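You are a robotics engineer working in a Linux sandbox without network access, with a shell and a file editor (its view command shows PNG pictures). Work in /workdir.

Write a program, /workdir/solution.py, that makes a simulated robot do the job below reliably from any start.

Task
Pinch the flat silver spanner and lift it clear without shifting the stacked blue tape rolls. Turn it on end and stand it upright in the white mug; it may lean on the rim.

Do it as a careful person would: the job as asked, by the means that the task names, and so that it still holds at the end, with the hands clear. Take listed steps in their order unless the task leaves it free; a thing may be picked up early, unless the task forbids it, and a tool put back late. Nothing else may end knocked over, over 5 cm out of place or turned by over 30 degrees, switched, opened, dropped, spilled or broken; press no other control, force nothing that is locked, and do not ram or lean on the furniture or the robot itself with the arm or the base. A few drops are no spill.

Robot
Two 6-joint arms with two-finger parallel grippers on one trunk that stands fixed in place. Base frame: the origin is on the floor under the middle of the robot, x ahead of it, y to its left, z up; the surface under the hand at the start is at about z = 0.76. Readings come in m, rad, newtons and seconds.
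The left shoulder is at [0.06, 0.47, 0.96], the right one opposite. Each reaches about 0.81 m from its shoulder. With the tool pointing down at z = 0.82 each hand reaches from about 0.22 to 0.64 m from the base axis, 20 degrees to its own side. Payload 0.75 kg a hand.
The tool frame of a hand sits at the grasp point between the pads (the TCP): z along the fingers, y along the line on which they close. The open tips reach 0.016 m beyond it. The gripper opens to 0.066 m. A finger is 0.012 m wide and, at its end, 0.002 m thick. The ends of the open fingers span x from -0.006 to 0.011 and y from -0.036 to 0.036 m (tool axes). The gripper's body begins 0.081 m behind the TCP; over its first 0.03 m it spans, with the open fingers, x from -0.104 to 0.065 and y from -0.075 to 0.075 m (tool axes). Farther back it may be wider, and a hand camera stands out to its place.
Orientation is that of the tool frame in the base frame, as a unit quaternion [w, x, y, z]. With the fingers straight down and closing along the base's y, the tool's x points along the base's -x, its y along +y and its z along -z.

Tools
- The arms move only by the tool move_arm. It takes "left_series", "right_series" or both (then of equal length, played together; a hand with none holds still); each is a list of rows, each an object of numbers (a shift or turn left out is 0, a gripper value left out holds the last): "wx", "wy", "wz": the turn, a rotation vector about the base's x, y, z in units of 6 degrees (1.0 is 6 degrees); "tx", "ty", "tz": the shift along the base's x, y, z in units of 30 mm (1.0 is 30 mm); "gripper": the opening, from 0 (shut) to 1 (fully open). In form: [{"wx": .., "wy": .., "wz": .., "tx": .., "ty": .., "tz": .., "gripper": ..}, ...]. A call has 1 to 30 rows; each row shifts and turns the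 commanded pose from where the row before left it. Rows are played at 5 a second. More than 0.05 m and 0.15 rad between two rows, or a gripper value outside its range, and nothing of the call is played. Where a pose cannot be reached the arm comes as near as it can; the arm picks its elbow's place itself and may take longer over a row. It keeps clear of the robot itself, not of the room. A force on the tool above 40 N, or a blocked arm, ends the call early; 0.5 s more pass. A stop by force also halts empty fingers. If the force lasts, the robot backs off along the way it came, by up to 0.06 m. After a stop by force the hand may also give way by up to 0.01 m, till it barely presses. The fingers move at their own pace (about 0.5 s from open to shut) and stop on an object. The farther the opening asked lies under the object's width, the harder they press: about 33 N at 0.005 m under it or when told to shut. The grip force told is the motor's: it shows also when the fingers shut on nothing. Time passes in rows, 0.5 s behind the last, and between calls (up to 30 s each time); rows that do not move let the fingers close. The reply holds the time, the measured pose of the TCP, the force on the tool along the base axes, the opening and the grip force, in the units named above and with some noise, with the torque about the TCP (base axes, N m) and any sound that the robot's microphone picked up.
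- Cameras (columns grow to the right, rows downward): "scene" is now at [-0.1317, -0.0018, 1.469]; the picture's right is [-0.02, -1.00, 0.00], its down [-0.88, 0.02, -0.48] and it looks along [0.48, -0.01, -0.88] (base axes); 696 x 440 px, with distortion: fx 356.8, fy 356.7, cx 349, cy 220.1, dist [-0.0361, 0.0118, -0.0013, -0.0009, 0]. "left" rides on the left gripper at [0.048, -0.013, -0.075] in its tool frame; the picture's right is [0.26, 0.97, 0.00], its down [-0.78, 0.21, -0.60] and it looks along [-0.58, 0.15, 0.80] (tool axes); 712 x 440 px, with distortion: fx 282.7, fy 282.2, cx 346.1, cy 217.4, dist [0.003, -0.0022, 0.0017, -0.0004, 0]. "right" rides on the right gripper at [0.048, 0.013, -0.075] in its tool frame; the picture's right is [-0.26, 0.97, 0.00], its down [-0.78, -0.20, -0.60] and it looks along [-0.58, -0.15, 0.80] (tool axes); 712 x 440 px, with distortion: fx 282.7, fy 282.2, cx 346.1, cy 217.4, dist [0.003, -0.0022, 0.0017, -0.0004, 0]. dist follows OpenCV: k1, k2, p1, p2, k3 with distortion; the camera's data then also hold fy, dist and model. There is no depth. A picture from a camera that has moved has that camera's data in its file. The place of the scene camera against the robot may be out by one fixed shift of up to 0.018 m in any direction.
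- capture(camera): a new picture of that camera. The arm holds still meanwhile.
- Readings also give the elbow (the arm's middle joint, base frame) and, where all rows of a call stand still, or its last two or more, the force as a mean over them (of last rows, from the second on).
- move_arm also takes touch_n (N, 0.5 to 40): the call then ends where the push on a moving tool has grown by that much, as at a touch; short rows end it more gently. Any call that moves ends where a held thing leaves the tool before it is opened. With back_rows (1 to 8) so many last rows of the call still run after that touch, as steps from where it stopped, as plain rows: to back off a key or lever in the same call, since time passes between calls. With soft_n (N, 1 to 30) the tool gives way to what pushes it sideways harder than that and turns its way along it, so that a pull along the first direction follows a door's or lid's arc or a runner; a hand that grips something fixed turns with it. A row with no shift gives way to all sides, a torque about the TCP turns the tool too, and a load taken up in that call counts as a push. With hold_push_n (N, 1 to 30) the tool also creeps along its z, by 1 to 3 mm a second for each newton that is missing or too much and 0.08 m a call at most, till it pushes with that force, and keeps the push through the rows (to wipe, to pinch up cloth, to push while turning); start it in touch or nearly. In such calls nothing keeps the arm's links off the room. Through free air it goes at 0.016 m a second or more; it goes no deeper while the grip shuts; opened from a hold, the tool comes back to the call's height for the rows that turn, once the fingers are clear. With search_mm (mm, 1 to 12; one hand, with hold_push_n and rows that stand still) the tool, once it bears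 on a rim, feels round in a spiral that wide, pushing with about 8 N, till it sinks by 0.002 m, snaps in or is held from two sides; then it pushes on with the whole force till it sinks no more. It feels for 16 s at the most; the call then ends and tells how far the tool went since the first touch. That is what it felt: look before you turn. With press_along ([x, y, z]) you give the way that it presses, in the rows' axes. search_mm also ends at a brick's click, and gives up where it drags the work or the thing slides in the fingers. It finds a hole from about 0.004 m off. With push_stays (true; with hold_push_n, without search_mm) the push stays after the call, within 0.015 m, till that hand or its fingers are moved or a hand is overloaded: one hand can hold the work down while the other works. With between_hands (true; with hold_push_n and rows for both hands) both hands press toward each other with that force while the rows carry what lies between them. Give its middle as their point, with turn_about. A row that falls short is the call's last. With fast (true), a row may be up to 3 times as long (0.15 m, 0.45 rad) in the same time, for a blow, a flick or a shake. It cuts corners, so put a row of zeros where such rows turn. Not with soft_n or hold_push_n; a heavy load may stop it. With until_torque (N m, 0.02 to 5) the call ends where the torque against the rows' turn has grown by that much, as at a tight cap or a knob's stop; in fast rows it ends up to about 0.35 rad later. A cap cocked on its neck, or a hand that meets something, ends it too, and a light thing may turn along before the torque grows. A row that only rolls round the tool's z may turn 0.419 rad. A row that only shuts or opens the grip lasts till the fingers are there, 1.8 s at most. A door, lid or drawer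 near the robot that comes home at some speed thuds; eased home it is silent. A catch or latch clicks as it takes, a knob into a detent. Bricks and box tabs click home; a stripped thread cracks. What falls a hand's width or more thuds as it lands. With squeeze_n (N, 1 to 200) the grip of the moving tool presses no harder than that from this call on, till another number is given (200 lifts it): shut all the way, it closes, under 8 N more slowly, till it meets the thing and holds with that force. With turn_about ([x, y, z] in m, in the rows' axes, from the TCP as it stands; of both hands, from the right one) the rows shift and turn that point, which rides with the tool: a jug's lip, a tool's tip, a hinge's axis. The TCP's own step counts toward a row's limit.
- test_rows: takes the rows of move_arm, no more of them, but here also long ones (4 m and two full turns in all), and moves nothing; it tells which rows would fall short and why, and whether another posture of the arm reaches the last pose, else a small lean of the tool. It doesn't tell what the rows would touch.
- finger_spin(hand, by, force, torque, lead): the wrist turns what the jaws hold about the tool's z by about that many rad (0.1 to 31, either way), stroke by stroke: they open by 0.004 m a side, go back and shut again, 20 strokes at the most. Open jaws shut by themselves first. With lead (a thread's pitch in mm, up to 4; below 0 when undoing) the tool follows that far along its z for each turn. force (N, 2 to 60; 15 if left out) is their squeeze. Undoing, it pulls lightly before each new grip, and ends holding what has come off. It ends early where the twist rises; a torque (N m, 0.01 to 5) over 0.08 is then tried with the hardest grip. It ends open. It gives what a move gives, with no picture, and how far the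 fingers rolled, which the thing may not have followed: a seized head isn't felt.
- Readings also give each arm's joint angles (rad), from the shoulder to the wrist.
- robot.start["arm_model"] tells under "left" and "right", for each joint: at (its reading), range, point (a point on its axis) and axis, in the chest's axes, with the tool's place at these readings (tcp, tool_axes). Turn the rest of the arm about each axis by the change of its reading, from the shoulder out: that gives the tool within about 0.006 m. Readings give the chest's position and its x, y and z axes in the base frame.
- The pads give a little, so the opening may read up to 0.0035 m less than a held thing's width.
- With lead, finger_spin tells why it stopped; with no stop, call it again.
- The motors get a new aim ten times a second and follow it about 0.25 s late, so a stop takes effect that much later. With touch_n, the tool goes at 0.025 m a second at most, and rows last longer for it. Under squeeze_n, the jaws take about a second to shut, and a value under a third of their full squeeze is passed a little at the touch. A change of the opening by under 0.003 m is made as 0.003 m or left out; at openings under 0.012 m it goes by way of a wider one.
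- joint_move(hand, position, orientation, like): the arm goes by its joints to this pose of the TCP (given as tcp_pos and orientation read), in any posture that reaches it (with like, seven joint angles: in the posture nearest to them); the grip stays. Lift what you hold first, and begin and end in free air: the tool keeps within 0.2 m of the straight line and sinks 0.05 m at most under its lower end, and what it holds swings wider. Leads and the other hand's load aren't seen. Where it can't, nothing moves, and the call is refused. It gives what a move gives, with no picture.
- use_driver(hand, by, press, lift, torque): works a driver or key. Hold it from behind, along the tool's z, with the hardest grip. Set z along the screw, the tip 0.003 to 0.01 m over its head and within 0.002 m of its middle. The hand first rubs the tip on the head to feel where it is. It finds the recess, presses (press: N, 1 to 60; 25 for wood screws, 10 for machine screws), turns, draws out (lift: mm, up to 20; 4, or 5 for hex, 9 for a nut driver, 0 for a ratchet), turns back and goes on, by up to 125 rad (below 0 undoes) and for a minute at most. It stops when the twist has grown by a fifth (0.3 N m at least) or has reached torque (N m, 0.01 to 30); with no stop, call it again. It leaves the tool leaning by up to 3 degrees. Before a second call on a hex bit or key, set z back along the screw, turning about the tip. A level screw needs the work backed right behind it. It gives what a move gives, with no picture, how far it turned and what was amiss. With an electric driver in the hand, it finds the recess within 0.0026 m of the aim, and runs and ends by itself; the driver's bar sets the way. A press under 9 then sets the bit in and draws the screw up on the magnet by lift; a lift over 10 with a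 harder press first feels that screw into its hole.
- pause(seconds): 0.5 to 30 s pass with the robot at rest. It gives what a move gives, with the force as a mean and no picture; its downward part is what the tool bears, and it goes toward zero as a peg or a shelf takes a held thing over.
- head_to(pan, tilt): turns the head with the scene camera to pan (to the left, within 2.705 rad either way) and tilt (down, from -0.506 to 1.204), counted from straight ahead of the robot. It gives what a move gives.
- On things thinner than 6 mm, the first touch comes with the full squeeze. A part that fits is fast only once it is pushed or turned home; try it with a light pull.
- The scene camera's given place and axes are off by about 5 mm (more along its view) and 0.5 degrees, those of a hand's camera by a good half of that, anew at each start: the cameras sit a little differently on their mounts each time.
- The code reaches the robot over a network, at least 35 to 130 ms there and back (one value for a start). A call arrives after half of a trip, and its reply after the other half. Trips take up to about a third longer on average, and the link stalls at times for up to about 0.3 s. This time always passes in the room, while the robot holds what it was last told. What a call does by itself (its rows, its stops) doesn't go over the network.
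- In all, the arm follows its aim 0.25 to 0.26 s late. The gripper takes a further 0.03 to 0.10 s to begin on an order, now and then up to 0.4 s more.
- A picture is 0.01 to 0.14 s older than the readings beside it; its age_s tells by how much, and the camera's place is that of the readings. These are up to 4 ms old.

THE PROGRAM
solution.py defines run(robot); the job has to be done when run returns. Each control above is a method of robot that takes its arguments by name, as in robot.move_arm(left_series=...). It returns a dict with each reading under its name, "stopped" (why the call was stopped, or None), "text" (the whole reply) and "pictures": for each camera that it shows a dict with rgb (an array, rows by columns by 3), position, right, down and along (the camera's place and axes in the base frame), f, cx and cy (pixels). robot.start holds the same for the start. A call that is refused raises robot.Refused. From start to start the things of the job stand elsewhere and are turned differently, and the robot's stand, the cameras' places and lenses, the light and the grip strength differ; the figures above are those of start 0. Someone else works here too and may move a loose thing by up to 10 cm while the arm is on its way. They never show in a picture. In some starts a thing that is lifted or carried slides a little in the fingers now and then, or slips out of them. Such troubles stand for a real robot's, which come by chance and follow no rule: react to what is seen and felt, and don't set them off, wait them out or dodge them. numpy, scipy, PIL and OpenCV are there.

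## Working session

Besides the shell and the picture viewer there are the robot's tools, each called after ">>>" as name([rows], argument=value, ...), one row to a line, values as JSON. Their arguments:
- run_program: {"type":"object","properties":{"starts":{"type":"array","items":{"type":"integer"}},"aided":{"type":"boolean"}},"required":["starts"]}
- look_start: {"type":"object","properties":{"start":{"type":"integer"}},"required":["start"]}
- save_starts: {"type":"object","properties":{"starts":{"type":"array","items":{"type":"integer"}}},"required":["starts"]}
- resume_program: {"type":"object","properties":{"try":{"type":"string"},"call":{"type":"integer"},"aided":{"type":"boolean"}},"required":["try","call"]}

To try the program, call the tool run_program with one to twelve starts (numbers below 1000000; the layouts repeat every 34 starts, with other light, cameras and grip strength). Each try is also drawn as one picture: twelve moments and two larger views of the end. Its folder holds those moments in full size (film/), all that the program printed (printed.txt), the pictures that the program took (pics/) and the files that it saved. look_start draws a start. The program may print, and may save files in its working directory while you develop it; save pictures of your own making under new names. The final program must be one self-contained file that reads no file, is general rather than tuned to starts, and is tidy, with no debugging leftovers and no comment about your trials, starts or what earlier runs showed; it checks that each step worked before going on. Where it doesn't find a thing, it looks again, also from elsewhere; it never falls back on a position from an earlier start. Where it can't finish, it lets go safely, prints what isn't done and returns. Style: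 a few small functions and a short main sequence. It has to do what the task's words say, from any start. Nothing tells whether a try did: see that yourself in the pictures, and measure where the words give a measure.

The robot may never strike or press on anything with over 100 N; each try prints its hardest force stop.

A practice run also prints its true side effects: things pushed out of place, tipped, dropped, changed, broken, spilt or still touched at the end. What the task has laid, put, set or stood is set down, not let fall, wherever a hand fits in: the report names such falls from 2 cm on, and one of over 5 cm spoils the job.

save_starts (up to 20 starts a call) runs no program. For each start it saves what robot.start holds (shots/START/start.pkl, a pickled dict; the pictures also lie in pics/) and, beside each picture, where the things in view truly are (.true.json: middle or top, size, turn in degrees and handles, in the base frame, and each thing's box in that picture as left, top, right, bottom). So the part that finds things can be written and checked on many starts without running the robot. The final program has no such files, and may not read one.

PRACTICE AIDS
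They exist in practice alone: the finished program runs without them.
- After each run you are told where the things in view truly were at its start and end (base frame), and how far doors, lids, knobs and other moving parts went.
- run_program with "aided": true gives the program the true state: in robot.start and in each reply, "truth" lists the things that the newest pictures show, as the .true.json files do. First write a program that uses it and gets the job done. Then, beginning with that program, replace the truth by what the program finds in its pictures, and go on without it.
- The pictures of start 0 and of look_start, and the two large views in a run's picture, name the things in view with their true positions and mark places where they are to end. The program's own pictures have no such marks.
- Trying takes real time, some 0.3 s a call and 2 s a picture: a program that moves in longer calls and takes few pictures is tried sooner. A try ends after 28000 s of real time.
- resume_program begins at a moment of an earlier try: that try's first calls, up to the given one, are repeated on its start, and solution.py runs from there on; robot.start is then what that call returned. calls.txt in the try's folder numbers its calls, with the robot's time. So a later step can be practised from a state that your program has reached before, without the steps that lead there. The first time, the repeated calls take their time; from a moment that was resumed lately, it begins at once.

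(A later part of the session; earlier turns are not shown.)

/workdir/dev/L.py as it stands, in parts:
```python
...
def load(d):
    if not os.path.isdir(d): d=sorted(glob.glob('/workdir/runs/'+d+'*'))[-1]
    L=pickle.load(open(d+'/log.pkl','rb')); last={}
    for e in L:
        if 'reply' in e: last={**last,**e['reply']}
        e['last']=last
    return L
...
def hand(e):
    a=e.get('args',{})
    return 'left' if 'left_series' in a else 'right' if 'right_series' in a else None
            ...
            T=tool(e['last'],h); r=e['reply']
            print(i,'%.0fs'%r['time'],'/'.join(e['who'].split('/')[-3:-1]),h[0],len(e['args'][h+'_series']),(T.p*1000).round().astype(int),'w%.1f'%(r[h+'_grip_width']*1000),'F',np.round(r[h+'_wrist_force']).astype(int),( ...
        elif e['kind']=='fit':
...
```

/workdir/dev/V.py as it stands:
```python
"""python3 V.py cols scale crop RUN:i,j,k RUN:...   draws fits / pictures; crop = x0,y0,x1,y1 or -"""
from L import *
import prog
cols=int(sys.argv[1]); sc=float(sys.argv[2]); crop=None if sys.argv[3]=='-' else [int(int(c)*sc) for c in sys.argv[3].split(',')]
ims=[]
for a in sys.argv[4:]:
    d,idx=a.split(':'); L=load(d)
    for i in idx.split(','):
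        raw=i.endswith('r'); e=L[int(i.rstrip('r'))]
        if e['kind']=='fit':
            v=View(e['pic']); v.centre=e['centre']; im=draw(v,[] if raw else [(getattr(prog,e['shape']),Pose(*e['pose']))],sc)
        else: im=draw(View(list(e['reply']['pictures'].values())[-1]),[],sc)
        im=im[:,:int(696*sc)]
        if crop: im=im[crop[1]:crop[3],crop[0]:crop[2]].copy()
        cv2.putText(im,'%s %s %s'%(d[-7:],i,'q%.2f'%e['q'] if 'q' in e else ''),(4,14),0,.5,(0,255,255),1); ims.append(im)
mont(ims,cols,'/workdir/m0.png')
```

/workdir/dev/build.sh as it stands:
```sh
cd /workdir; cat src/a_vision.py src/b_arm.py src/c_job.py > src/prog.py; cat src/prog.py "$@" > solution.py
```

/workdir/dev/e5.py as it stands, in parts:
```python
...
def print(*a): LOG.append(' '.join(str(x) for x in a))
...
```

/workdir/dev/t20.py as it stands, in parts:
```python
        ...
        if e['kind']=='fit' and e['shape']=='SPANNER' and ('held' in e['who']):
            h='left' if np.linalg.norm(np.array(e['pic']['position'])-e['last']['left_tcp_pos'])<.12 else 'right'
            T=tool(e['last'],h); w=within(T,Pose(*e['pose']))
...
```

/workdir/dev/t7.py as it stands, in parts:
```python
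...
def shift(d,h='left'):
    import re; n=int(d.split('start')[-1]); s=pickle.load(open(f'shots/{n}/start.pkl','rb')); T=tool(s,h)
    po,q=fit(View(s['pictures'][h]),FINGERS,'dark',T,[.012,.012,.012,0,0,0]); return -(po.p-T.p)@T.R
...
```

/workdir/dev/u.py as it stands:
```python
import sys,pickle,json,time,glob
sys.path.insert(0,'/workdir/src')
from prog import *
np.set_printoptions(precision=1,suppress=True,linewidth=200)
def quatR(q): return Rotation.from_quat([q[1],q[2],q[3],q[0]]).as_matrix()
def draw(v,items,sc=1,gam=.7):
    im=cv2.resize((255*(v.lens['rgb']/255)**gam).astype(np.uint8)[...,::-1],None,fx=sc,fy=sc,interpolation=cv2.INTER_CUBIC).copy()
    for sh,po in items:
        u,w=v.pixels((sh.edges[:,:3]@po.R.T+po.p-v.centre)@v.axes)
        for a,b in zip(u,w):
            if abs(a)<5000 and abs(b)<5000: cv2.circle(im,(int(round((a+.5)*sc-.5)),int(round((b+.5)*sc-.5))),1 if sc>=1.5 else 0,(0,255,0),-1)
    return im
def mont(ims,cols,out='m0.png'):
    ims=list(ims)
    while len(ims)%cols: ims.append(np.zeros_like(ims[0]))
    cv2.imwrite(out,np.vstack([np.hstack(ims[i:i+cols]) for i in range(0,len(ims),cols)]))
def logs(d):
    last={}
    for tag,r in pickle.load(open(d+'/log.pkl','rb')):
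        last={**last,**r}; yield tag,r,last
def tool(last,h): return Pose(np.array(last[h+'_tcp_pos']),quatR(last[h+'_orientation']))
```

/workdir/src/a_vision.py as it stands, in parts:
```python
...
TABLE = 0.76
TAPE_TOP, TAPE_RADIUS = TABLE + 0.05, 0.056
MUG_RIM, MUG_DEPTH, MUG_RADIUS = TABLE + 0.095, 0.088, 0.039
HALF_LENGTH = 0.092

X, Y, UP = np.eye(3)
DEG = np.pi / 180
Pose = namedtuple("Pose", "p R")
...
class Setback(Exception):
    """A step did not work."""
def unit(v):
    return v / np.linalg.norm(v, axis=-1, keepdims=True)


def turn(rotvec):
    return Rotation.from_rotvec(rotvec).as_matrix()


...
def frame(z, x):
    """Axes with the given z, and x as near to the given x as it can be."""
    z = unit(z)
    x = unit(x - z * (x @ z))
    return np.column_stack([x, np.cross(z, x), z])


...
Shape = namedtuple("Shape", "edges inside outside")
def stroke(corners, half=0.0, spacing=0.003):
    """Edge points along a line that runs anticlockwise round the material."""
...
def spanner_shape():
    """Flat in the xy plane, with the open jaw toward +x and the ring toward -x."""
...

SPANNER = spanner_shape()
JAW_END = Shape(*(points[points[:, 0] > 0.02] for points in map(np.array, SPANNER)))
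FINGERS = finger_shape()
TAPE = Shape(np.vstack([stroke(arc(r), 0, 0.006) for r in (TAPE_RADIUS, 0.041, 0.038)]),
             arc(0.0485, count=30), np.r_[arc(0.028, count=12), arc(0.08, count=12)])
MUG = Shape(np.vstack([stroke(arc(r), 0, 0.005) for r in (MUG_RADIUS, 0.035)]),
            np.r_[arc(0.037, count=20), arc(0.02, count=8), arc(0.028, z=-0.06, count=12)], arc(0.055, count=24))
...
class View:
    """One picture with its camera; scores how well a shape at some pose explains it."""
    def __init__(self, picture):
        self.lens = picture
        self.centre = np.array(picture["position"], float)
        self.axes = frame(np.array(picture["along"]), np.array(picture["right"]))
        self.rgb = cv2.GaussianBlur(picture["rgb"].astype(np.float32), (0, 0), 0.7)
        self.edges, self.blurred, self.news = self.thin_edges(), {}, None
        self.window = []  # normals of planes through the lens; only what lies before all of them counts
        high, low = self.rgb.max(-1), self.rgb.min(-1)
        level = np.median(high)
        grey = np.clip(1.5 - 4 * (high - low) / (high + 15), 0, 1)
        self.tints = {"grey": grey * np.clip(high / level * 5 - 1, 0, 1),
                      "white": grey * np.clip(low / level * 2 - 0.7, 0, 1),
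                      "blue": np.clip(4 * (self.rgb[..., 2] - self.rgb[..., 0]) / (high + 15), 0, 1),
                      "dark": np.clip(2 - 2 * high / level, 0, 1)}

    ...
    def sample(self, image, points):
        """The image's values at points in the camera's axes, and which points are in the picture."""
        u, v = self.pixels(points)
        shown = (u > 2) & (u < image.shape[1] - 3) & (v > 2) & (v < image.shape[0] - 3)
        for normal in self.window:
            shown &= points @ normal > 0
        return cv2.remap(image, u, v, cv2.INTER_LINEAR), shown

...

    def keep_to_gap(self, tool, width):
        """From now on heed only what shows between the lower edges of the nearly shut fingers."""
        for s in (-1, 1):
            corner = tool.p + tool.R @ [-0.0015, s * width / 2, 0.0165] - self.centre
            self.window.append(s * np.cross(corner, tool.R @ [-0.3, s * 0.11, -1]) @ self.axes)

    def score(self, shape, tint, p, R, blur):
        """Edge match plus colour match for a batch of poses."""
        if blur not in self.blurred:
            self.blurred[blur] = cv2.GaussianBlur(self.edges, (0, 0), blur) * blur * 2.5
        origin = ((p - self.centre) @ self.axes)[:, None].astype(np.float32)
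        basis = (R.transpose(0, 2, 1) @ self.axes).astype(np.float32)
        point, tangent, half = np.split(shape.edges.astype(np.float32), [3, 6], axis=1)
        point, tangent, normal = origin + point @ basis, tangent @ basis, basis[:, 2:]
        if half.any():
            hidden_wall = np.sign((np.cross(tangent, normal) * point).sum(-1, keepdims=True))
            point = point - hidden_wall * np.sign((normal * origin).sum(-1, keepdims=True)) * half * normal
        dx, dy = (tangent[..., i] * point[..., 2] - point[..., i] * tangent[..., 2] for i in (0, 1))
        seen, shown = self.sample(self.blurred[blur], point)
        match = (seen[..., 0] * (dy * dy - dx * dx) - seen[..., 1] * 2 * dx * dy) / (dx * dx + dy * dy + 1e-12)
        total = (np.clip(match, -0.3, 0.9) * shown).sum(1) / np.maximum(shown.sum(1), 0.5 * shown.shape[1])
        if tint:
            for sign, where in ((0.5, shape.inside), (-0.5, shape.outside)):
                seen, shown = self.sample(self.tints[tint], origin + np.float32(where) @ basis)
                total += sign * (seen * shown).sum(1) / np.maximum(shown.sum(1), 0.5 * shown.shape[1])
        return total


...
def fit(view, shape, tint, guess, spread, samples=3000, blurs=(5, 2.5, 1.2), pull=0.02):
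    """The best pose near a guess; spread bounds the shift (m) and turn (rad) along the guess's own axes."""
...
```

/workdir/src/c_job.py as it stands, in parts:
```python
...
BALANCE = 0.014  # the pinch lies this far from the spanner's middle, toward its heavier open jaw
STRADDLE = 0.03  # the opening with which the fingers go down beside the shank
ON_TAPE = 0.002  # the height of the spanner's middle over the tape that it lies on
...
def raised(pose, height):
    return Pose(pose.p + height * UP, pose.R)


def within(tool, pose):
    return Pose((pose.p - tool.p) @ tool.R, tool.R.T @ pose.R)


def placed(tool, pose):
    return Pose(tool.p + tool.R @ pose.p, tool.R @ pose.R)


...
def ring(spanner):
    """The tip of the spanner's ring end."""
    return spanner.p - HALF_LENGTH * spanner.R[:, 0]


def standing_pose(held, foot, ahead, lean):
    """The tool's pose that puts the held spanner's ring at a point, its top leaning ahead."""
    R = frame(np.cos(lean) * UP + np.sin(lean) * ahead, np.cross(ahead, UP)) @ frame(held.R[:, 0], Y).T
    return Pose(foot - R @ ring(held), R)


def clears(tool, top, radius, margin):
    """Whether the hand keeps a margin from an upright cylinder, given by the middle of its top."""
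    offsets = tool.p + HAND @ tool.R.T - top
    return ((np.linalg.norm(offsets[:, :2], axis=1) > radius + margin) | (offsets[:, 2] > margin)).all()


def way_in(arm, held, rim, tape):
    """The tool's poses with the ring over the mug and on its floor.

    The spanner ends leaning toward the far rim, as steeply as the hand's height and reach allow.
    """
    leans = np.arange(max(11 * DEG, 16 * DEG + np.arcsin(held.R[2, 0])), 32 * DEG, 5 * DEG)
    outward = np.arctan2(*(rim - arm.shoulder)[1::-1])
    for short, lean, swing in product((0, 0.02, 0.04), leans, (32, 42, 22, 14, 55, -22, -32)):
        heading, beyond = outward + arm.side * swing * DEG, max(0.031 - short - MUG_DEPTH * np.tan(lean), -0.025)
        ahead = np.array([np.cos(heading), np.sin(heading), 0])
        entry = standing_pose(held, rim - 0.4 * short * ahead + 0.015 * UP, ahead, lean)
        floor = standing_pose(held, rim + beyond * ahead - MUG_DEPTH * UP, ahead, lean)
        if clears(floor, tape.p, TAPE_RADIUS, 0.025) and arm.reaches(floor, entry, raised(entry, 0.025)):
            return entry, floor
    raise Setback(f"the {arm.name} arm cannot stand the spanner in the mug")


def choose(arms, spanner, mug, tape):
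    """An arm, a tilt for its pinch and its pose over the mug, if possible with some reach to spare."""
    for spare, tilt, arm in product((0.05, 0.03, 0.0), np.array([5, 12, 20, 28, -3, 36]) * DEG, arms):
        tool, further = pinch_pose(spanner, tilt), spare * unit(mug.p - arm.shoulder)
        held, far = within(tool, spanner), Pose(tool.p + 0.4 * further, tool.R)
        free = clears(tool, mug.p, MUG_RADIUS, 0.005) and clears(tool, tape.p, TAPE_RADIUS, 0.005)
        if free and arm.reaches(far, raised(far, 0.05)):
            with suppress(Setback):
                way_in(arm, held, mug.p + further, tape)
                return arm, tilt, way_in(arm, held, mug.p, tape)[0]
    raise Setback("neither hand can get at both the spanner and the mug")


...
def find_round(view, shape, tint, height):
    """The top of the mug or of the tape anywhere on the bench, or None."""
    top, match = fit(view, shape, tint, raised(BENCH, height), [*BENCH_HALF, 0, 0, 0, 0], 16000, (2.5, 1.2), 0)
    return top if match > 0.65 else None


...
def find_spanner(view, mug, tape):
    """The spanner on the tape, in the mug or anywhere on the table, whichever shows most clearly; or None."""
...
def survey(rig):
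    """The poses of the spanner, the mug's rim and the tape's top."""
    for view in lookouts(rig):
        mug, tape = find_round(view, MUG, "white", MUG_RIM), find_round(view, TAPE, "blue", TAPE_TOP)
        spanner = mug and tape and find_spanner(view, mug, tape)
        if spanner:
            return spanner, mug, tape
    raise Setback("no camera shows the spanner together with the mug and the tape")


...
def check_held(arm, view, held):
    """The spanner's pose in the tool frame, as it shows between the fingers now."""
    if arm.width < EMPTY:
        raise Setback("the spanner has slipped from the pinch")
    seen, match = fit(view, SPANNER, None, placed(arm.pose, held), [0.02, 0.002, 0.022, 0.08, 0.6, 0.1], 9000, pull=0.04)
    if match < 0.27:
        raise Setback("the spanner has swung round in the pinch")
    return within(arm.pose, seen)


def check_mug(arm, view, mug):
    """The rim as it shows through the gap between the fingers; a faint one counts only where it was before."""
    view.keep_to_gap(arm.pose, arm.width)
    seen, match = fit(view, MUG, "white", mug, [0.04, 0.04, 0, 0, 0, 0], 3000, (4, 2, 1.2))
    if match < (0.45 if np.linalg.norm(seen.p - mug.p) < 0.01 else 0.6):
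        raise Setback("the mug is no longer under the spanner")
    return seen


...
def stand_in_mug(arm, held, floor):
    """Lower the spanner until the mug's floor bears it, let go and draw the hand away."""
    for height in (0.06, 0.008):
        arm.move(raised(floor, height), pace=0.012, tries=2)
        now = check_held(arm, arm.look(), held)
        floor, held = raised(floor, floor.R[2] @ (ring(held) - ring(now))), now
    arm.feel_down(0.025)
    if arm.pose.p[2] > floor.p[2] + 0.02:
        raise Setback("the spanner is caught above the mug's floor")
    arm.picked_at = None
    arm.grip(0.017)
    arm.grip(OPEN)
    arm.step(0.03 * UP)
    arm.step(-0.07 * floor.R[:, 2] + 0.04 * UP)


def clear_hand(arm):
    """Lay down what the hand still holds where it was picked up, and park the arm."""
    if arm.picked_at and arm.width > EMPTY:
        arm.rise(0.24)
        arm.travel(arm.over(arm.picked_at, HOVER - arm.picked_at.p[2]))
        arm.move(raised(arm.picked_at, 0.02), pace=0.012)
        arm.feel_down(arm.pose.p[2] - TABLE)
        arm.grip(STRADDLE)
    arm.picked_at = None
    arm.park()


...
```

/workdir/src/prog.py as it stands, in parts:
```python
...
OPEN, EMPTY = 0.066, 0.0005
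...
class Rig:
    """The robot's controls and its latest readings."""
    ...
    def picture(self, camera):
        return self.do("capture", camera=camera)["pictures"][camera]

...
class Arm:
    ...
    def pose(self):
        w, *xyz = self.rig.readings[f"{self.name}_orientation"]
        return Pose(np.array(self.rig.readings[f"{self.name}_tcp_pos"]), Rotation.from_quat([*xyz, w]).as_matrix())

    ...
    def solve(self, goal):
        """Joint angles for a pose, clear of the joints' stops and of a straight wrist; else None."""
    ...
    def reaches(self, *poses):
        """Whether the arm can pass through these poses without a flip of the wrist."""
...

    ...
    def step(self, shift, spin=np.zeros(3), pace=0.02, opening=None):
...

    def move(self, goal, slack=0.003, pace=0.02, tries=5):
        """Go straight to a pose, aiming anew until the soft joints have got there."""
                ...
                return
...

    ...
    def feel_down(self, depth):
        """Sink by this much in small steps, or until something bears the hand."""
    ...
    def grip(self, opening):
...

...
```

View /workdir/m0.png

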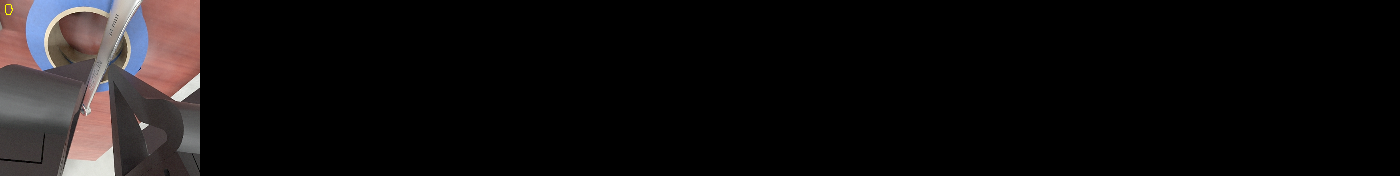

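```bash
cd /workdir/dev; cat > t21.py <<'E'
from L import *
out=[];allq=[]
for d in sorted(glob.glob('/workdir/runs/01[1234]*')):
    L=pickle.load(open(d+'/log.pkl','rb')); R=[e[1] if isinstance(e,tuple) else e.get('reply',{}) for e in L]; last={}; shift={}; seen=set()
    for i,r in enumerate(R):
        if not isinstance(r,dict): continue
        last={**last,**r}
        for h,pic in r.get('pictures',{}).items():
            if h=='scene': continue
            w=last[h+'_grip_width']; T=tool(last,h)
            if w>.065 and h not in shift:
                tips,m=fit(View(pic),FINGERS,'dark',T,[.012]*3+[0]*3,pull=.01); shift[h]=(T.p-tips.p)@T.R
            if w<.016:
                v=View(pic); v.centre+=T.R@shift[h]
                g=placed(T,Pose(np.array([-.011,0,-.003]),turn(Y*.09)))
                s,q=fit(v,SPANNER,None,g,[0.02, 0.002, 0.022, 0.08, 0.6, 0.1], 9000, pull=0.04); allq.append(q)
                if q<.33 or w<.004: out.append(dict(d=d[-10:],i=i,pic=pic,centre=v.centre,T=tuple(T),guess=tuple(g),q=q,w=w,h=h,im=draw(v,[(SPANNER,s)],.5)))
print(len(allq),len(out))
out.sort(key=lambda c:c['q'])
pickle.dump(out,open('/tmp/neg.pkl','wb'))
mont([cv2.putText(c['im'][:,70:270].copy(),'%d q%.2f w%.0f'%(k,c['q'],c['w']*1e3),(3,14),0,.5,(0,255,255)) for k,c in enumerate(out)][:21],7,'/workdir/m0.png')
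E
OMP_NUM_THREADS=1 python3 t21.py
```

```text
Traceback (most recent call last):
  File "/workdir/dev/t21.py", line 14, in <module>
    v=View(pic); v.centre+=T.R@shift[h]
                               ~~~~~^^^
KeyError: 'left'
```

```bash
cd /workdir/dev; sed -i "s/v.centre+=T.R@shift\[h\]/v.centre+=T.R@shift.get(h,np.zeros(3))/; s/if w>.065 and/if w>.064 and/" t21.py; OMP_NUM_THREADS=1 python3 t21.py
```

```text
137 33
```

View /workdir/m0.png

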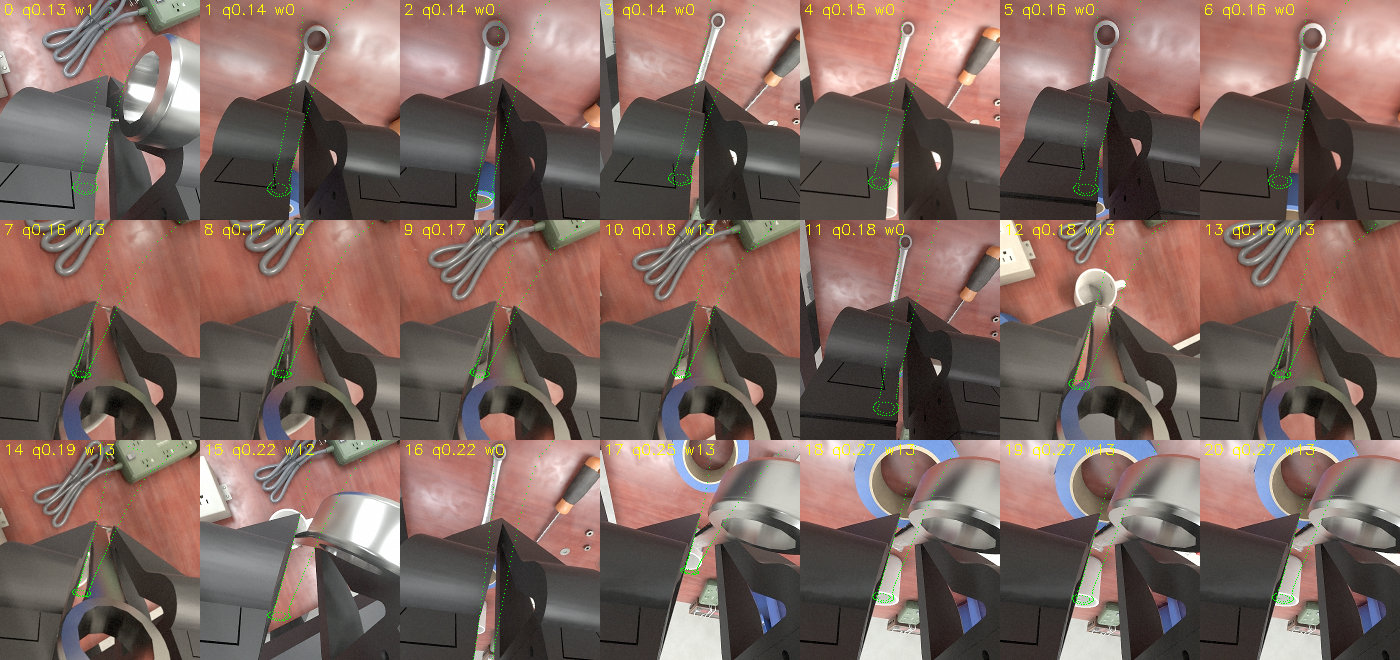

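```bash
cd /workdir/dev; cat > t22.py <<'E'
from L import *
from multiprocessing import Pool
P=pickle.load(open('/tmp/held.pkl','rb')); N=pickle.load(open('/tmp/neg.pkl','rb'))
P=sorted(P,key=lambda c:c['q'])[:36]
side=np.array([[12,6.65,0],[25,6.8,0],[42,7.3,0],[53,8.2,0],[58,9,0]])/1000
NECK=Shape(np.vstack([stroke(side*[1,-1,1],0.001,0.0015),stroke(side[::-1],0.001,0.0015)]),[],[])
def one(c):
    v=View(c['pic']); v.centre=c['centre']; g=Pose(*c['guess'])
    s,q=fit(v,SPANNER,None,g,[0.02, 0.002, 0.022, 0.08, 0.6, 0.1], 9000, pull=0.04)
    a=v.score(NECK,None,s.p[None],s.R[None],1.2)[0]; b=v.score(NECK,None,s.p[None],s.R[None],2.5)[0]
    s2,c2=fit(v,NECK,None,s,[0.004,0.001,0.003,0.05,0.05,0.02],500,(2.5,1.2))
    return q,a,b,c2
if __name__=='__main__':
    for name,S in (('pos',P),('neg',N)):
        R=np.array(Pool(2).map(one,S))*100
        print(name); print(R.T.round().astype(int))
    print([round(c['w']*1e3) for c in N])
E
OMP_NUM_THREADS=1 python3 t22.py
```

```text
pos
[[21 21 23 23 29 32 33 35 35 37 38 38 37 38 39 38 38 40 40 40 41 43 41 41 43 40 42 42 44 43 44 44 44 44 44 43]
 [48 36 20 29 52 53 49 54 43 58 66 56 49 58 61 39 61 56 40 59 54 58 51 48 63 51 68 64 60 40 41 56 57 56 54 59]
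 [60 53 34 53 73 71 70 72 67 74 74 69 66 75 80 65 79 76 67 74 71 73 70 71 77 74 81 75 76 67 71 78 72 77 80 72]
 [54 39 25 49 57 59 52 59 57 60 65 59 55 62 69 43 69 60 41 63 59 59 56 51 64 60 69 65 64 43 49 63 61 59 56 60]]
neg
[[13 14 14 14 15 16 16 16 17 17 18 18 18 19 19 22 22 25 27 27 27 28 29 29 30 30 31 31 32 32 32 33 33]
 [ 7  8  5 13 18 11 20  4  1 -1  6 18  5  3  4 12 11  7  6  9  8 15 18 10 49 54 33 53 39 50 44 29 41]
 [10 15  8 24 27 16 24  8  4 -1 10 27  5  6  8 12 19  5  4  6  6 16 25 12 68 69 54 72 64 67 65 41 67]
 [ 9  9  6 22 19 12 22  9  8  5 11 21 12  7  7 16 14 14  9 12 12 19 23 14 58 57 46 60 65 55 53 40 55]]
[1, 0, 0, 0, 0, 0, 0, 13, 13, 13, 13, 0, 13, 13, 13, 12, 0, 13, 13, 13, 13, 12, 13, 12, 12, 12, 11, 12, 13, 13, 11, 10, 12]
```

```bash
cd /workdir/dev; cat > t22.py <<'E'
from L import *
from multiprocessing import Pool
P=pickle.load(open('/tmp/held.pkl','rb')); N=pickle.load(open('/tmp/neg.pkl','rb'))
P=sorted(P,key=lambda c:c['q'])[:30]; N=N[:24]
E=SPANNER.edges; near=(E[:,0]>0.005)&(E[:,0]<0.058)
def shape(k): return Shape(np.vstack([E[E[:,0]<0.06]]+[E[near]]*k),[],[])
def one(c):
    v=View(c['pic']); v.centre=c['centre']; g=Pose(*c['guess']); T=Pose(*c['T']); out=[]
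    s0,q=fit(v,SPANNER,None,g,[0.02, 0.002, 0.022, 0.08, 0.6, 0.1], 9000, pull=0.04)
    for k,bl in ((1,1.5),(2,2),(3,2)):
        s,q=fit(v,shape(k),None,g,[0.02, 0.002, 0.022, 0.08, 0.6, 0.1], 9000,(5,3,bl), pull=0.04)
        out+=[q,np.linalg.norm(ring(s)-ring(s0))*10]
    return out
if __name__=='__main__':
    for name,S in (('pos',P),('neg',N)):
        R=np.array(Pool(2).map(one,S))*100
        print(name); print(R.T.round().astype(int)[::1 if name=='pos' else 2])
E
OMP_NUM_THREADS=1 python3 t22.py
```

```text
pos
[[30 28 29 29 40 41 41 48 45 46 49 47 46 46 51 44 49 48 46 50 47 50 49 49 54 52 53 52 51 49]
 [ 1  6 53  9  0  0  4  3  2  1  2  0  9  2  1  0  0  0  1  0  3  7  0  1  1  2  2  1  1  3]
 [38 39 34 38 49 49 51 58 54 54 58 55 52 55 61 52 58 56 54 58 54 60 58 57 62 61 61 62 59 58]
 [ 1  2 56  8  0 11  3  4  2  1  2  0  9  0  1  2  0  0  3  0  3  6  0  1  1  3  6  1  0  3]
 [41 41 37 42 52 52 53 61 55 57 60 57 55 58 63 53 61 58 56 60 56 62 59 59 64 62 63 64 61 59]
 [ 1  6 53  6  4 11  4  4  3  1  1  4  9  1  1  3  0  3  5  0  2  6  0  1  1  3  6  1  1  3]]
neg
[[13 17 15 18 19 16 22 23 24 32 35 21 29 24 26 24 19 35 31 28 28 32 30 35]
 [14 19 16 24 22 20 25 28 29 37 35 24 33 27 37 25 23 37 35 35 36 37 33 39]
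 [14 21 14 26 22 21 26 28 28 38 37 23 38 29 39 26 23 38 36 35 36 37 41 41]]
```

```bash
cd /workdir/dev; cat > t22.py <<'E'
from L import *
from multiprocessing import Pool
P=pickle.load(open('/tmp/held.pkl','rb')); N=pickle.load(open('/tmp/neg.pkl','rb'))
P=sorted(P,key=lambda c:c['q'])[:12]+N[24:]; N=N[:24]
L=load('019_start25'); e=L[55]; T0=tool(e['last'],'left'); held=within(T0,Pose(*e['pose'])); shift=(e['centre']-np.array(e['pic']['position']))@T0.R
e=L[62]; T=tool(e['last'],'left'); pic=e['reply']['pictures']['left']
P.append(dict(pic=pic,centre=np.array(pic['position'])+T.R@shift,T=tuple(T),guess=tuple(placed(T,held))))
E=SPANNER.edges; NECK=Shape(E[(E[:,0]>0.012)&(E[:,0]<0.058)],[],[])
def one(c):
    v=View(c['pic']); v.centre=c['centre']; g=Pose(*c['guess']); T=Pose(*c['T'])
    s,q=fit(v,SPANNER,None,g,[0.02, 0.003, 0.025, 0.08, 0.45, 0.1], 9000, pull=0.1); w=within(T,s)
    n=v.score(NECK,None,s.p[None],s.R[None],2.5)[0]
    return [q*100,n*100,w.p[0]*1e3,w.p[2]*1e3,np.arcsin(w.R[2,0])/DEG],cv2.putText(draw(v,[(SPANNER,s)],.75)[:,140:335].copy(),'%.2f'%n,(3,14),0,.5,(0,255,255))
if __name__=='__main__':
    for name,S in (('neg',N),('pos',P)):
        R=Pool(2).map(one,S)
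        print(name); print(np.array([r[0] for r in R]).T.round().astype(int))
    mont([r[1] for r in R[:5]+R[-9:]],7,'/workdir/m0.png')
E
OMP_NUM_THREADS=1 python3 t22.py
```

```text
neg
[[ 13  13  13  13  14   9  14  14  16  18  17  14  18  18  18  22  23  23  27  27  27  26  27  23]
 [ 10  17   9  25  25   6  18   6   3   4   5  23   4   3   9  14  26   4  10   5   5  15  24  16]
 [ -7 -10 -11  -7 -14 -10 -10 -10  -8 -12 -12 -11  -9 -10 -17 -16 -15  -8 -12  -9  -8 -11 -25 -11]
 [ -8  -1  -8  -4   0  -6   0  10   8  11  10  -5  10  10   9  -6 -28  13   7   6   8   4   9  -4]
 [  6   2   7   1   2  -3   3  -3  -3 -11 -12   5  -2 -11  -8  -4   4  -5  -8  -6  -6 -21  -7   3]]
pos
[[ 22  22  22  21  29  28  33  35  36  37  37  38  28  26  29  31  34  31  32  31  32  46]
 [ 65  57  58  65  74  72  72  78  69  75  73  70  60  61  57  72  68  69  66  42  63  68]
 [ -8 -13 -13 -11 -12 -12 -13  -7 -10  -7  -4  -9  -5  -4  -5  -2  -2  -2  -1  -1  -3  -8]
 [ -7  -4 -12 -10  -1  -2   0   0  -6  -6  -2  -6  12  11   6  12  21   7  13   1  10 -24]
 [-10  -5 -10  -8  -6  -7  -6 -35 -10  -7 -37  -7 -12  -9  -4 -10  -9  -1  -6  -8  -5  -8]]
```

View /workdir/m0.png

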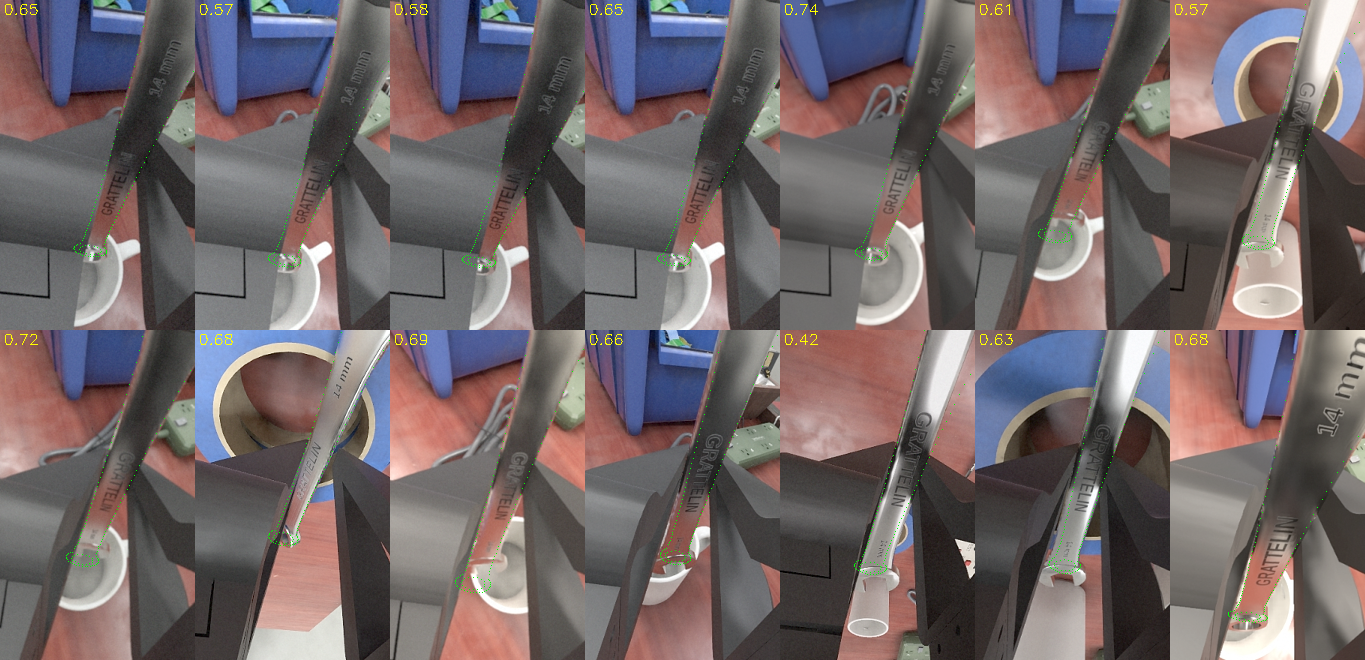

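```bash
cd /workdir/dev; cat > t23.py <<'E'
from L import *
for d in sorted(sum([glob.glob('/workdir/runs/%s*'%r) for r in sys.argv[1:]],[])):
    L=load(d); M=[i for i,e in enumerate(L) if e['kind']=='move_arm' and 'stand_in_mug/feel_down' in e['who']]
    if not M: continue
    h=hand(L[M[0]]); c=[e for e in L if e['kind']=='fit' and 'check_held' in e['who']][-1]; m=[e for e in L[:M[0]] if e['kind']=='fit' and e['shape']=='MUG'][-1]
    held=within(tool(c['last'],h),Pose(*c['pose'])); T=tool(L[M[-1]]['last'],h); rim=m['pose'][0]
    tip=T.p+T.R@[-.0015,0,.0165]-rim; S=placed(T,held); a=unit(T.R[:,2]*[1,1,0])
    after=[tool(e['last'],h).p-T.p for e in L[M[-1]+1:] if e['kind']=='move_arm'][:6]
    sc=[e for e in L if e['kind']=='fit' and e['shape']=='MUG' and abs(e['centre'][2]-1.47)<.05]
    print(d[-7:],h[0],'rim%.0f tip up %.0f fwd %.0f side %.0f | foot %.0f pitch %.0f lean %.0f'%(rim[2]*1e3,tip[2]*1e3,tip@a*1e3,tip@np.cross(UP,a)*1e3,(ring(S)[2]-rim[2]+MUG_DEPTH)*1e3,-np.arcsin(T.R[2,2])/DEG,np.arccos(S.R[2,0])/DEG),'rise',[int(x[2]*1e3) for x in after],'mug',((sc[-1]['pose'][0]-sc[0]['pose'][0])[:2]*1e3).round() if len(sc)>1 else '')
E
OMP_NUM_THREADS=1 python3 t23.py 019 020
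```

```text
start14 l rim863 tip up -0 fwd 55 side -2 | foot 0 pitch 18 lean 11 rise [-2, -3, -2, 62, 124, 223] mug 
start15 l rim849 tip up 7 fwd 58 side 0 | foot 2 pitch 18 lean 11 rise [-1, -3, 1, 69, 129, 226] mug 
start16 l rim863 tip up 3 fwd 57 side -1 | foot -2 pitch 17 lean 10 rise [-3, -4, 0, 66, 119, 217] mug 
start17 l rim864 tip up 3 fwd 56 side 0 | foot 2 pitch 18 lean 10 rise [-2, -4, -3, 63, 118, 216] mug 
start18 l rim861 tip up 2 fwd 56 side -0 | foot 1 pitch 18 lean 11 rise [-2, -4, -4, 64, 122, 223] mug 
start19 l rim863 tip up 1 fwd 61 side -0 | foot 3 pitch 19 lean 12 rise [-1, -1, -3, 67, 120, 222] mug 
start22 l rim859 tip up 1 fwd 57 side -0 | foot -4 pitch 18 lean 10 rise [-3, -6, -4, 63, 128, 222] mug 
start23 l rim864 tip up -0 fwd 57 side 2 | foot -2 pitch 19 lean 8 rise [-1, -5, -3, 66, 124, 213] mug 
start24 l rim863 tip up -0 fwd 59 side 0 | foot -5 pitch 21 lean 11 rise [-3, -4, -4, 66, 124, 220] mug 
start29 r rim865 tip up -11 fwd 49 side 0 | foot -8 pitch 46 lean 11 rise [-2, -6, -3, 97, 127, 213] mug 
start31 l rim866 tip up -3 fwd 38 side -3 | foot 6 pitch 20 lean 11 rise [0, -2, -4, 68, 123, 224] mug 
start25 l rim862 tip up 1 fwd 47 side -0 | foot 4 pitch 25 lean 12 rise [-5, -8, -9, 67, 124, 224] mug [-2.  2.]
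start42 l rim854 tip up -3 fwd 63 side -2 | foot 1 pitch 19 lean 11 rise [0, 1, -1, 69, 136, 231] mug [-4. 22.]
start43 l rim858 tip up -3 fwd 56 side -2 | foot 3 pitch 20 lean 10 rise [0, 0, -4, 64, 132, 228] mug [0. 4.]
start44 r rim865 tip up -3 fwd 59 side 2 | foot -5 pitch 17 lean 12 rise [0, -3, 10, 75, 128, 194] mug [-55. 220.]
start45 l rim856 tip up 3 fwd 59 side 1 | foot -3 pitch 18 lean 11 rise [0, 0, 0, 68, 128, 223] mug [0. 1.]
```

```bash
cd /workdir/dev; ls ../runs/020_start42/film; OMP_NUM_THREADS=1 python3 L.py 020_start44 | tail -6 | cut -c1-100; python3 - <<'E'
import cv2,glob,numpy as np
f=sorted(glob.glob('/workdir/runs/020_start42/film/*.png')); im=[cv2.imread(x) for x in f]; print([i.shape for i in im][:2])
cv2.imwrite('/workdir/m0.png',np.hstack([im[8],im[9]]))
E
```

```text
00_0s.png
01_6s.png
02_16s.png
03_25s.png
04_31s.png
05_42s.png
06_48s.png
07_64s.png
08_69s.png
09_74s.png
10_87s.png
11_87s.png
77 72s move/step r 1 [ 261 -400 1065] w66.0 F [10  5  7] 
79   fit MUG q1.05 [349  18 855] tool [-84.4 418.4 209.5] axis 
80   fit TAPE q1.26 [383  19 810] tool [-117.5  419.8  254.6] axis 
81   fit SPANNER q0.28 [419  48 812] tool [-153.5  449.   252.6] axis [-98 -18   0]
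82   fit SPANNER q0.56 [ 531 -235  765] tool [-267.5  167.5  300.4] axis [-100    0    0]
83   fit JAW_END q0.51 [343 -14 852] tool [-78.4 386.4 212.3] axis 
[(400, 640, 3), (400, 640, 3)]
```

View /workdir/m0.png

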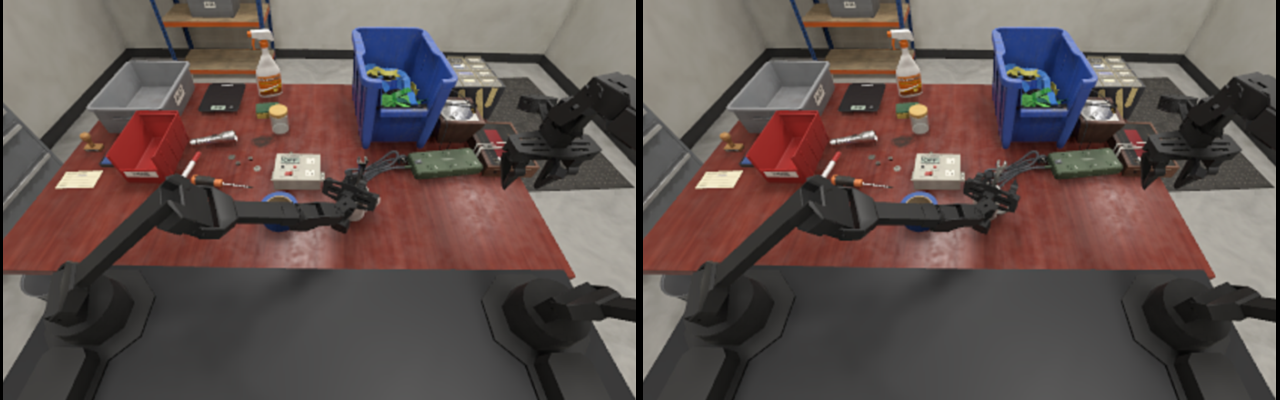

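```bash
cd /workdir/dev; OMP_NUM_THREADS=1 python3 - <<'E'
from L import *
L=load('020_start41')
for i,e in enumerate(L):
    if e['kind']=='fit' and 'survey' in e['who'] and abs(e['centre'][2]-1.47)<.05 and (e['shape']=='TAPE' or (e['shape']=='SPANNER' and e['pose'][0][2]>.8)): print(i,e['shape'],(e['pose'][0]*1e3).round(),end='; ')
E
echo; sed -n '/^14[4-9] /p;/^15[0-3] /p;/^22[4-9] /p;/^23[0-3] /p' /tmp/l41 | cut -c1-90; OMP_NUM_THREADS=1 python3 V.py 5 3 270,190,360,280 020_start41:7r,82r,157r,237r,316r
```

```text
7 TAPE [383.  73. 810.]; 8 SPANNER [384.  74. 812.]; 82 TAPE [382.  72. 810.]; 83 SPANNER [382.  70. 812.]; 157 TAPE [383.  63. 810.]; 158 SPANNER [386.  59. 812.]; 237 TAPE [385.  54. 810.]; 238 SPANNER [388.  47. 812.]; 316 TAPE [381.  29. 810.]; 331 TAPE [380.  28. 810.]; 
144 167s feel_down/step l 1 [381  54 808] w9.2 F [-3  5  3] 
145 168s feel_down/step l 1 [381  54 805] w9.2 F [-1  3  5] 
146 168s feel_down/step l 1 [381  54 803] w9.2 F [-2  3  4] 
147 169s feel_down/step l 1 [381  54 801] w9.2 F [-3  3  6] 
148 170s feel_down/step l 1 [382  53 800] w9.2 F [ 3 -3  6] 
149 171s feel_down/step l 1 [382  53 800] w9.2 F [ 4 -5 12] 
150 171s feel_down/step l 1 [383  52 799] w9.2 F [ 5 -7 13] 
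151 173s clear_hand/grip l 3 [382  53 795] w29.8 F [0 2 6] 
152 174s rise/step l 5 [378  59 815] w30.1 F [-1  2 -8] 
153 177s rise/step l 10 [ 382   51 1023] w30.1 F [-15  20  -9] 
224 255s feel_down/step l 1 [383  45 809] w9.3 F [ 4 -3  4] 
225 256s feel_down/step l 1 [383  45 806] w9.3 F [ 3 -3  6] 
226 257s feel_down/step l 1 [383  45 806] w9.3 F [ 2 -2  6] 
227 257s feel_down/step l 1 [383  44 802] w9.3 F [0 0 6] 
228 258s feel_down/step l 1 [383  44 800] w9.2 F [ 3 -6  9] 
229 259s feel_down/step l 1 [384  44 800] w9.2 F [ 6 -8 13] 
230 260s feel_down/step l 1 [384  43 800] w9.2 F [ 2 -1 15] 
231 261s clear_hand/grip l 3 [384  44 794] w29.8 F [ 4 -4  8] 
232 262s rise/step l 5 [379  50 815] w30.1 F [-1  2 -8] 
233 265s rise/step l 10 [ 382   44 1024] w30.1 F [-6  8 -2] 
```

View /workdir/m0.png

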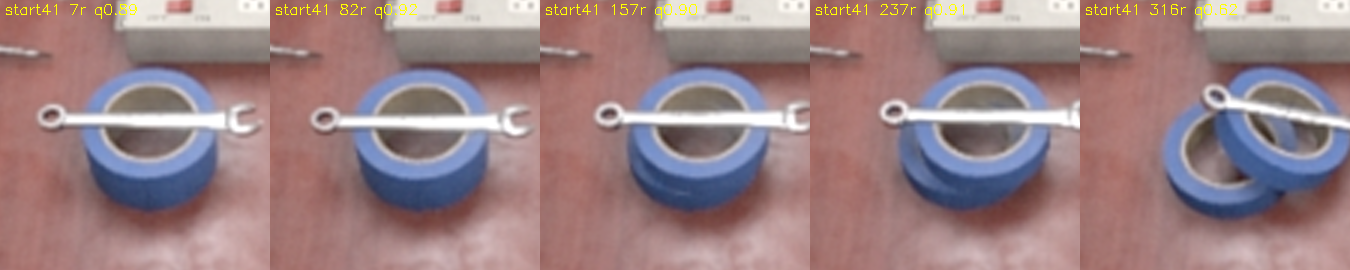

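```bash
cd /workdir && python3 - <<'E'
a=open('src/a_vision.py').read()
a=a.replace('''        self.window = []  # normals of planes through the lens; only what lies before all of them counts
''','''        self.cones = []  # (axis, cosine) at the lens: only what lies within all of them is heeded
''')
a=a.replace('''        for normal in self.window:
            shown &= points @ normal > 0
''','''        for axis, cosine in self.cones:
            shown &= unit(points) @ (unit(axis) @ self.axes) > cosine
''')
old=a[a.index("    def keep_to_gap("):a.index("    def score(")]
a=a.replace(old,'''    def beside(self, point, radius):
        """A copy that leaves out what shows within a radius of a point."""
        view, ray = copy(self), point - self.centre
        view.cones = [(-ray, -np.cos(radius / np.linalg.norm(ray)))]
        return view

    def through_gap(self, tool, width):
        """A copy that keeps to what shows between the lower edges of the nearly shut fingers."""
        view = copy(self)
        corners = {s: tool.p + tool.R @ (TIP + s * width / 2 * Y) - self.centre for s in (-1, 1)}
        view.cones = [(s * np.cross(corner, tool.R @ [-0.3, s * 0.11, -1]), 0) for s, corner in corners.items()]
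        return view

''')
a=a.replace("HALF_LENGTH = 0.092\n","HALF_LENGTH = 0.092\nTIP = np.array([-0.0015, 0, 0.0165])  # the lower corner of the fingertips, in the tool frame\n")
a=a.replace('''JAW_END = Shape(*(points[points[:, 0] > 0.02] for points in map(np.array, SPANNER)))
''','''JAW_END, NECK = stretch(SPANNER, 0.02, 0.11), stretch(SPANNER, 0.012, 0.058)
''')
a=a.replace('''SPANNER = spanner_shape()
''','''def stretch(shape, start, end):
    """The part of a shape between two values of x."""
    return Shape(*(points[(points[:, 0] > start) & (points[:, 0] < end)] for points in map(np.array, shape)))


SPANNER = spanner_shape()
''')
open('src/a_vision.py','w').write(a)

c=open('src/c_job.py').read()
c=c.replace("STRADDLE = 0.03 ","STRADDLE = 0.027 ")
old=c[c.index("def way_in("):c.index("def choose(")]
c=c.replace(old,'''def way_in(arm, held, rim, tape):
    """The tool's poses with the ring over the mug and on its floor.

    The fingers end sloping down into the mug's opening, so that they keep off the rim.
    """
    least = np.clip(29 * DEG + np.arcsin(held.R[2, 0]), 8 * DEG, 17 * DEG)
    outward = np.arctan2(*(rim - arm.shoulder)[1::-1])
    for short, lean, swing in product((0, 0.02, 0.04), least + np.array([0, 5, 10]) * DEG, (32, 42, 22, 14, 55, -22, -32)):
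        heading = outward + arm.side * swing * DEG
        ahead = np.array([np.cos(heading), np.sin(heading), 0])
        entry = standing_pose(held, rim - 0.4 * short * ahead + 0.015 * UP, ahead, lean)
        overhang = (entry.R @ (TIP - ring(held))) @ ahead
        floor = standing_pose(held, rim + max(0.022 - overhang, -0.022) * ahead - MUG_DEPTH * UP, ahead, lean)
        if clears(floor, tape.p, TAPE_RADIUS, 0.025) and arm.reaches(floor, entry, raised(entry, 0.025)):
            return entry, floor
    raise Setback(f"the {arm.name} arm cannot stand the spanner in the mug")


''')
c=c.replace("np.array([5, 12, 20, 28, -3, 36])","np.array([14, 20, 5, 28, 36, -3])")
c=c.replace('''        mug, tape = find_round(view, MUG, "white", MUG_RIM), find_round(view, TAPE, "blue", TAPE_TOP)
        spanner = mug and tape and find_spanner(view, mug, tape)
''','''        tape = find_round(view, TAPE, "blue", TAPE_TOP)
        mug = tape and find_round(view.beside(tape.p, TAPE_RADIUS), MUG, "white", MUG_RIM)
        spanner = mug and find_spanner(view, mug, tape)
''')
old=c[c.index("    seen, match = fit(view, SPANNER, None, placed(arm.pose, held)"):c.index("        raise Setback(\"the spanner has swung")]
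c=c.replace(old,'''    seen, _ = fit(view, SPANNER, None, placed(arm.pose, held), [0.02, 0.003, 0.025, 0.08, 0.45, 0.1], 9000, pull=0.1)
    if view.score(NECK, None, seen.p[None], seen.R[None], 2.5)[0] < 0.38:
''')
c=c.replace('''    view.keep_to_gap(arm.pose, arm.width)
    seen, match = fit(view, MUG,''','''    seen, match = fit(view.through_gap(arm.pose, arm.width), MUG,''')
old=c[c.index("    arm.picked_at = None\n    arm.grip(0.017)"):c.index("def clear_hand(")]
c=c.replace(old,'''    arm.step(0.008 * UP)
    arm.picked_at = None
    arm.grip(STRADDLE)
    arm.move(raised(arm.pose, 0.03), slack=0.01, pace=0.008)
    arm.step(-0.07 * floor.R[:, 2] + 0.04 * UP, opening=OPEN)


''')
c=c.replace('''        arm.move(raised(arm.picked_at, 0.02), pace=0.012)
        arm.feel_down(arm.pose.p[2] - TABLE)
        arm.grip(STRADDLE)
''','''        arm.move(raised(arm.picked_at, 0.015), pace=0.012)
        arm.feel_down(arm.pose.p[2] - arm.picked_at.p[2])
        arm.grip(0.02)
''')
open('src/c_job.py','w').write(c)
E
sh dev/build.sh dev/hook.py; cd dev; OMP_NUM_THREADS=1 python3 t16.py; OMP_NUM_THREADS=1 python3 - <<'E'
from L import *
L=load('020_start44'); v=View(L[79]['pic']); t=find_round(v,TAPE,'blue',TAPE_TOP); print(find_round(v.beside(t.p,TAPE_RADIUS),MUG,'white',MUG_RIM).p*1e3)
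class R: start=pickle.load(open('/workdir/shots/0/start.pkl','rb'))
rig=Rig(R); r=rig.arms[1]
for y in (-.3,-.34):
  for hd in (90,75,60):
    for pit in (36,45):
        a=np.array([np.cos(hd*DEG),np.sin(hd*DEG),0]); z=np.cos(pit*DEG)*a-np.sin(pit*DEG)*UP
        q=r.solve(Pose(np.array([.33,y,.87]),frame(z,-UP))); print(y,hd,pit,None if q is None else (q/DEG).round())
E
```

```text
((0.38, 0.12), [0, 0, 0], 60, {'l14': 10})
((0.43, 0.12), [0, 0, 0], 60, {'l14': 7, 'l5': 3})
((0.38, 0.07), [0, 3, 0], 60, {'l20': 3, 'r14': 3, 'r20': 3, 'l14': 1})
((0.48, 0.12), [0, 2, 5], 60, {'l-3': 3, 'l5': 5, 'l14': 2})
((0.48, 0.02), [0, 0, 0], 60, {'r36': 4, 'r28': 6})
((0.38, 0.22), [0, 0, 0], 60, {'l14': 10})
((0.38, 0.17), [0, 0, 0], 60, {'l14': 10})
((0.43, 0.17), [0, 0, 0], 60, {'l14': 10})
((0.38, 0.02), [0, 0, 0], 60, {'r14': 10})
((0.43, 0.07), [0, 0, 0], 60, {'r36': 4, 'r28': 6})
[ 402.  -199.9  855. ]
-0.3 90 36 [   2.   11.  138.   71.   59. -143.]
-0.3 90 45 [   6.    6.  137.   63.   52. -131.]
-0.3 75 36 [   4.    6.  147.   86.   50. -145.]
-0.3 75 45 [   8.    1.  144.   75.   42. -129.]
-0.3 60 36 [   9.    1.  154.  109.   41. -150.]
-0.3 60 45 [  13.   -3.  150.   93.   31. -130.]
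-0.34 90 36 [  -7.   11.  138.   64.   63. -145.]
-0.34 90 45 [  -2.    6.  137.   58.   57. -134.]
-0.34 75 36 [  -6.    6.  146.   78.   55. -146.]
-0.34 75 45 [  -2.    1.  145.   69.   47. -132.]
-0.34 60 36 [  -3.    1.  154.   97.   46. -149.]
-0.34 60 45 [   2.   -4.  151.   84.   37. -131.]
```

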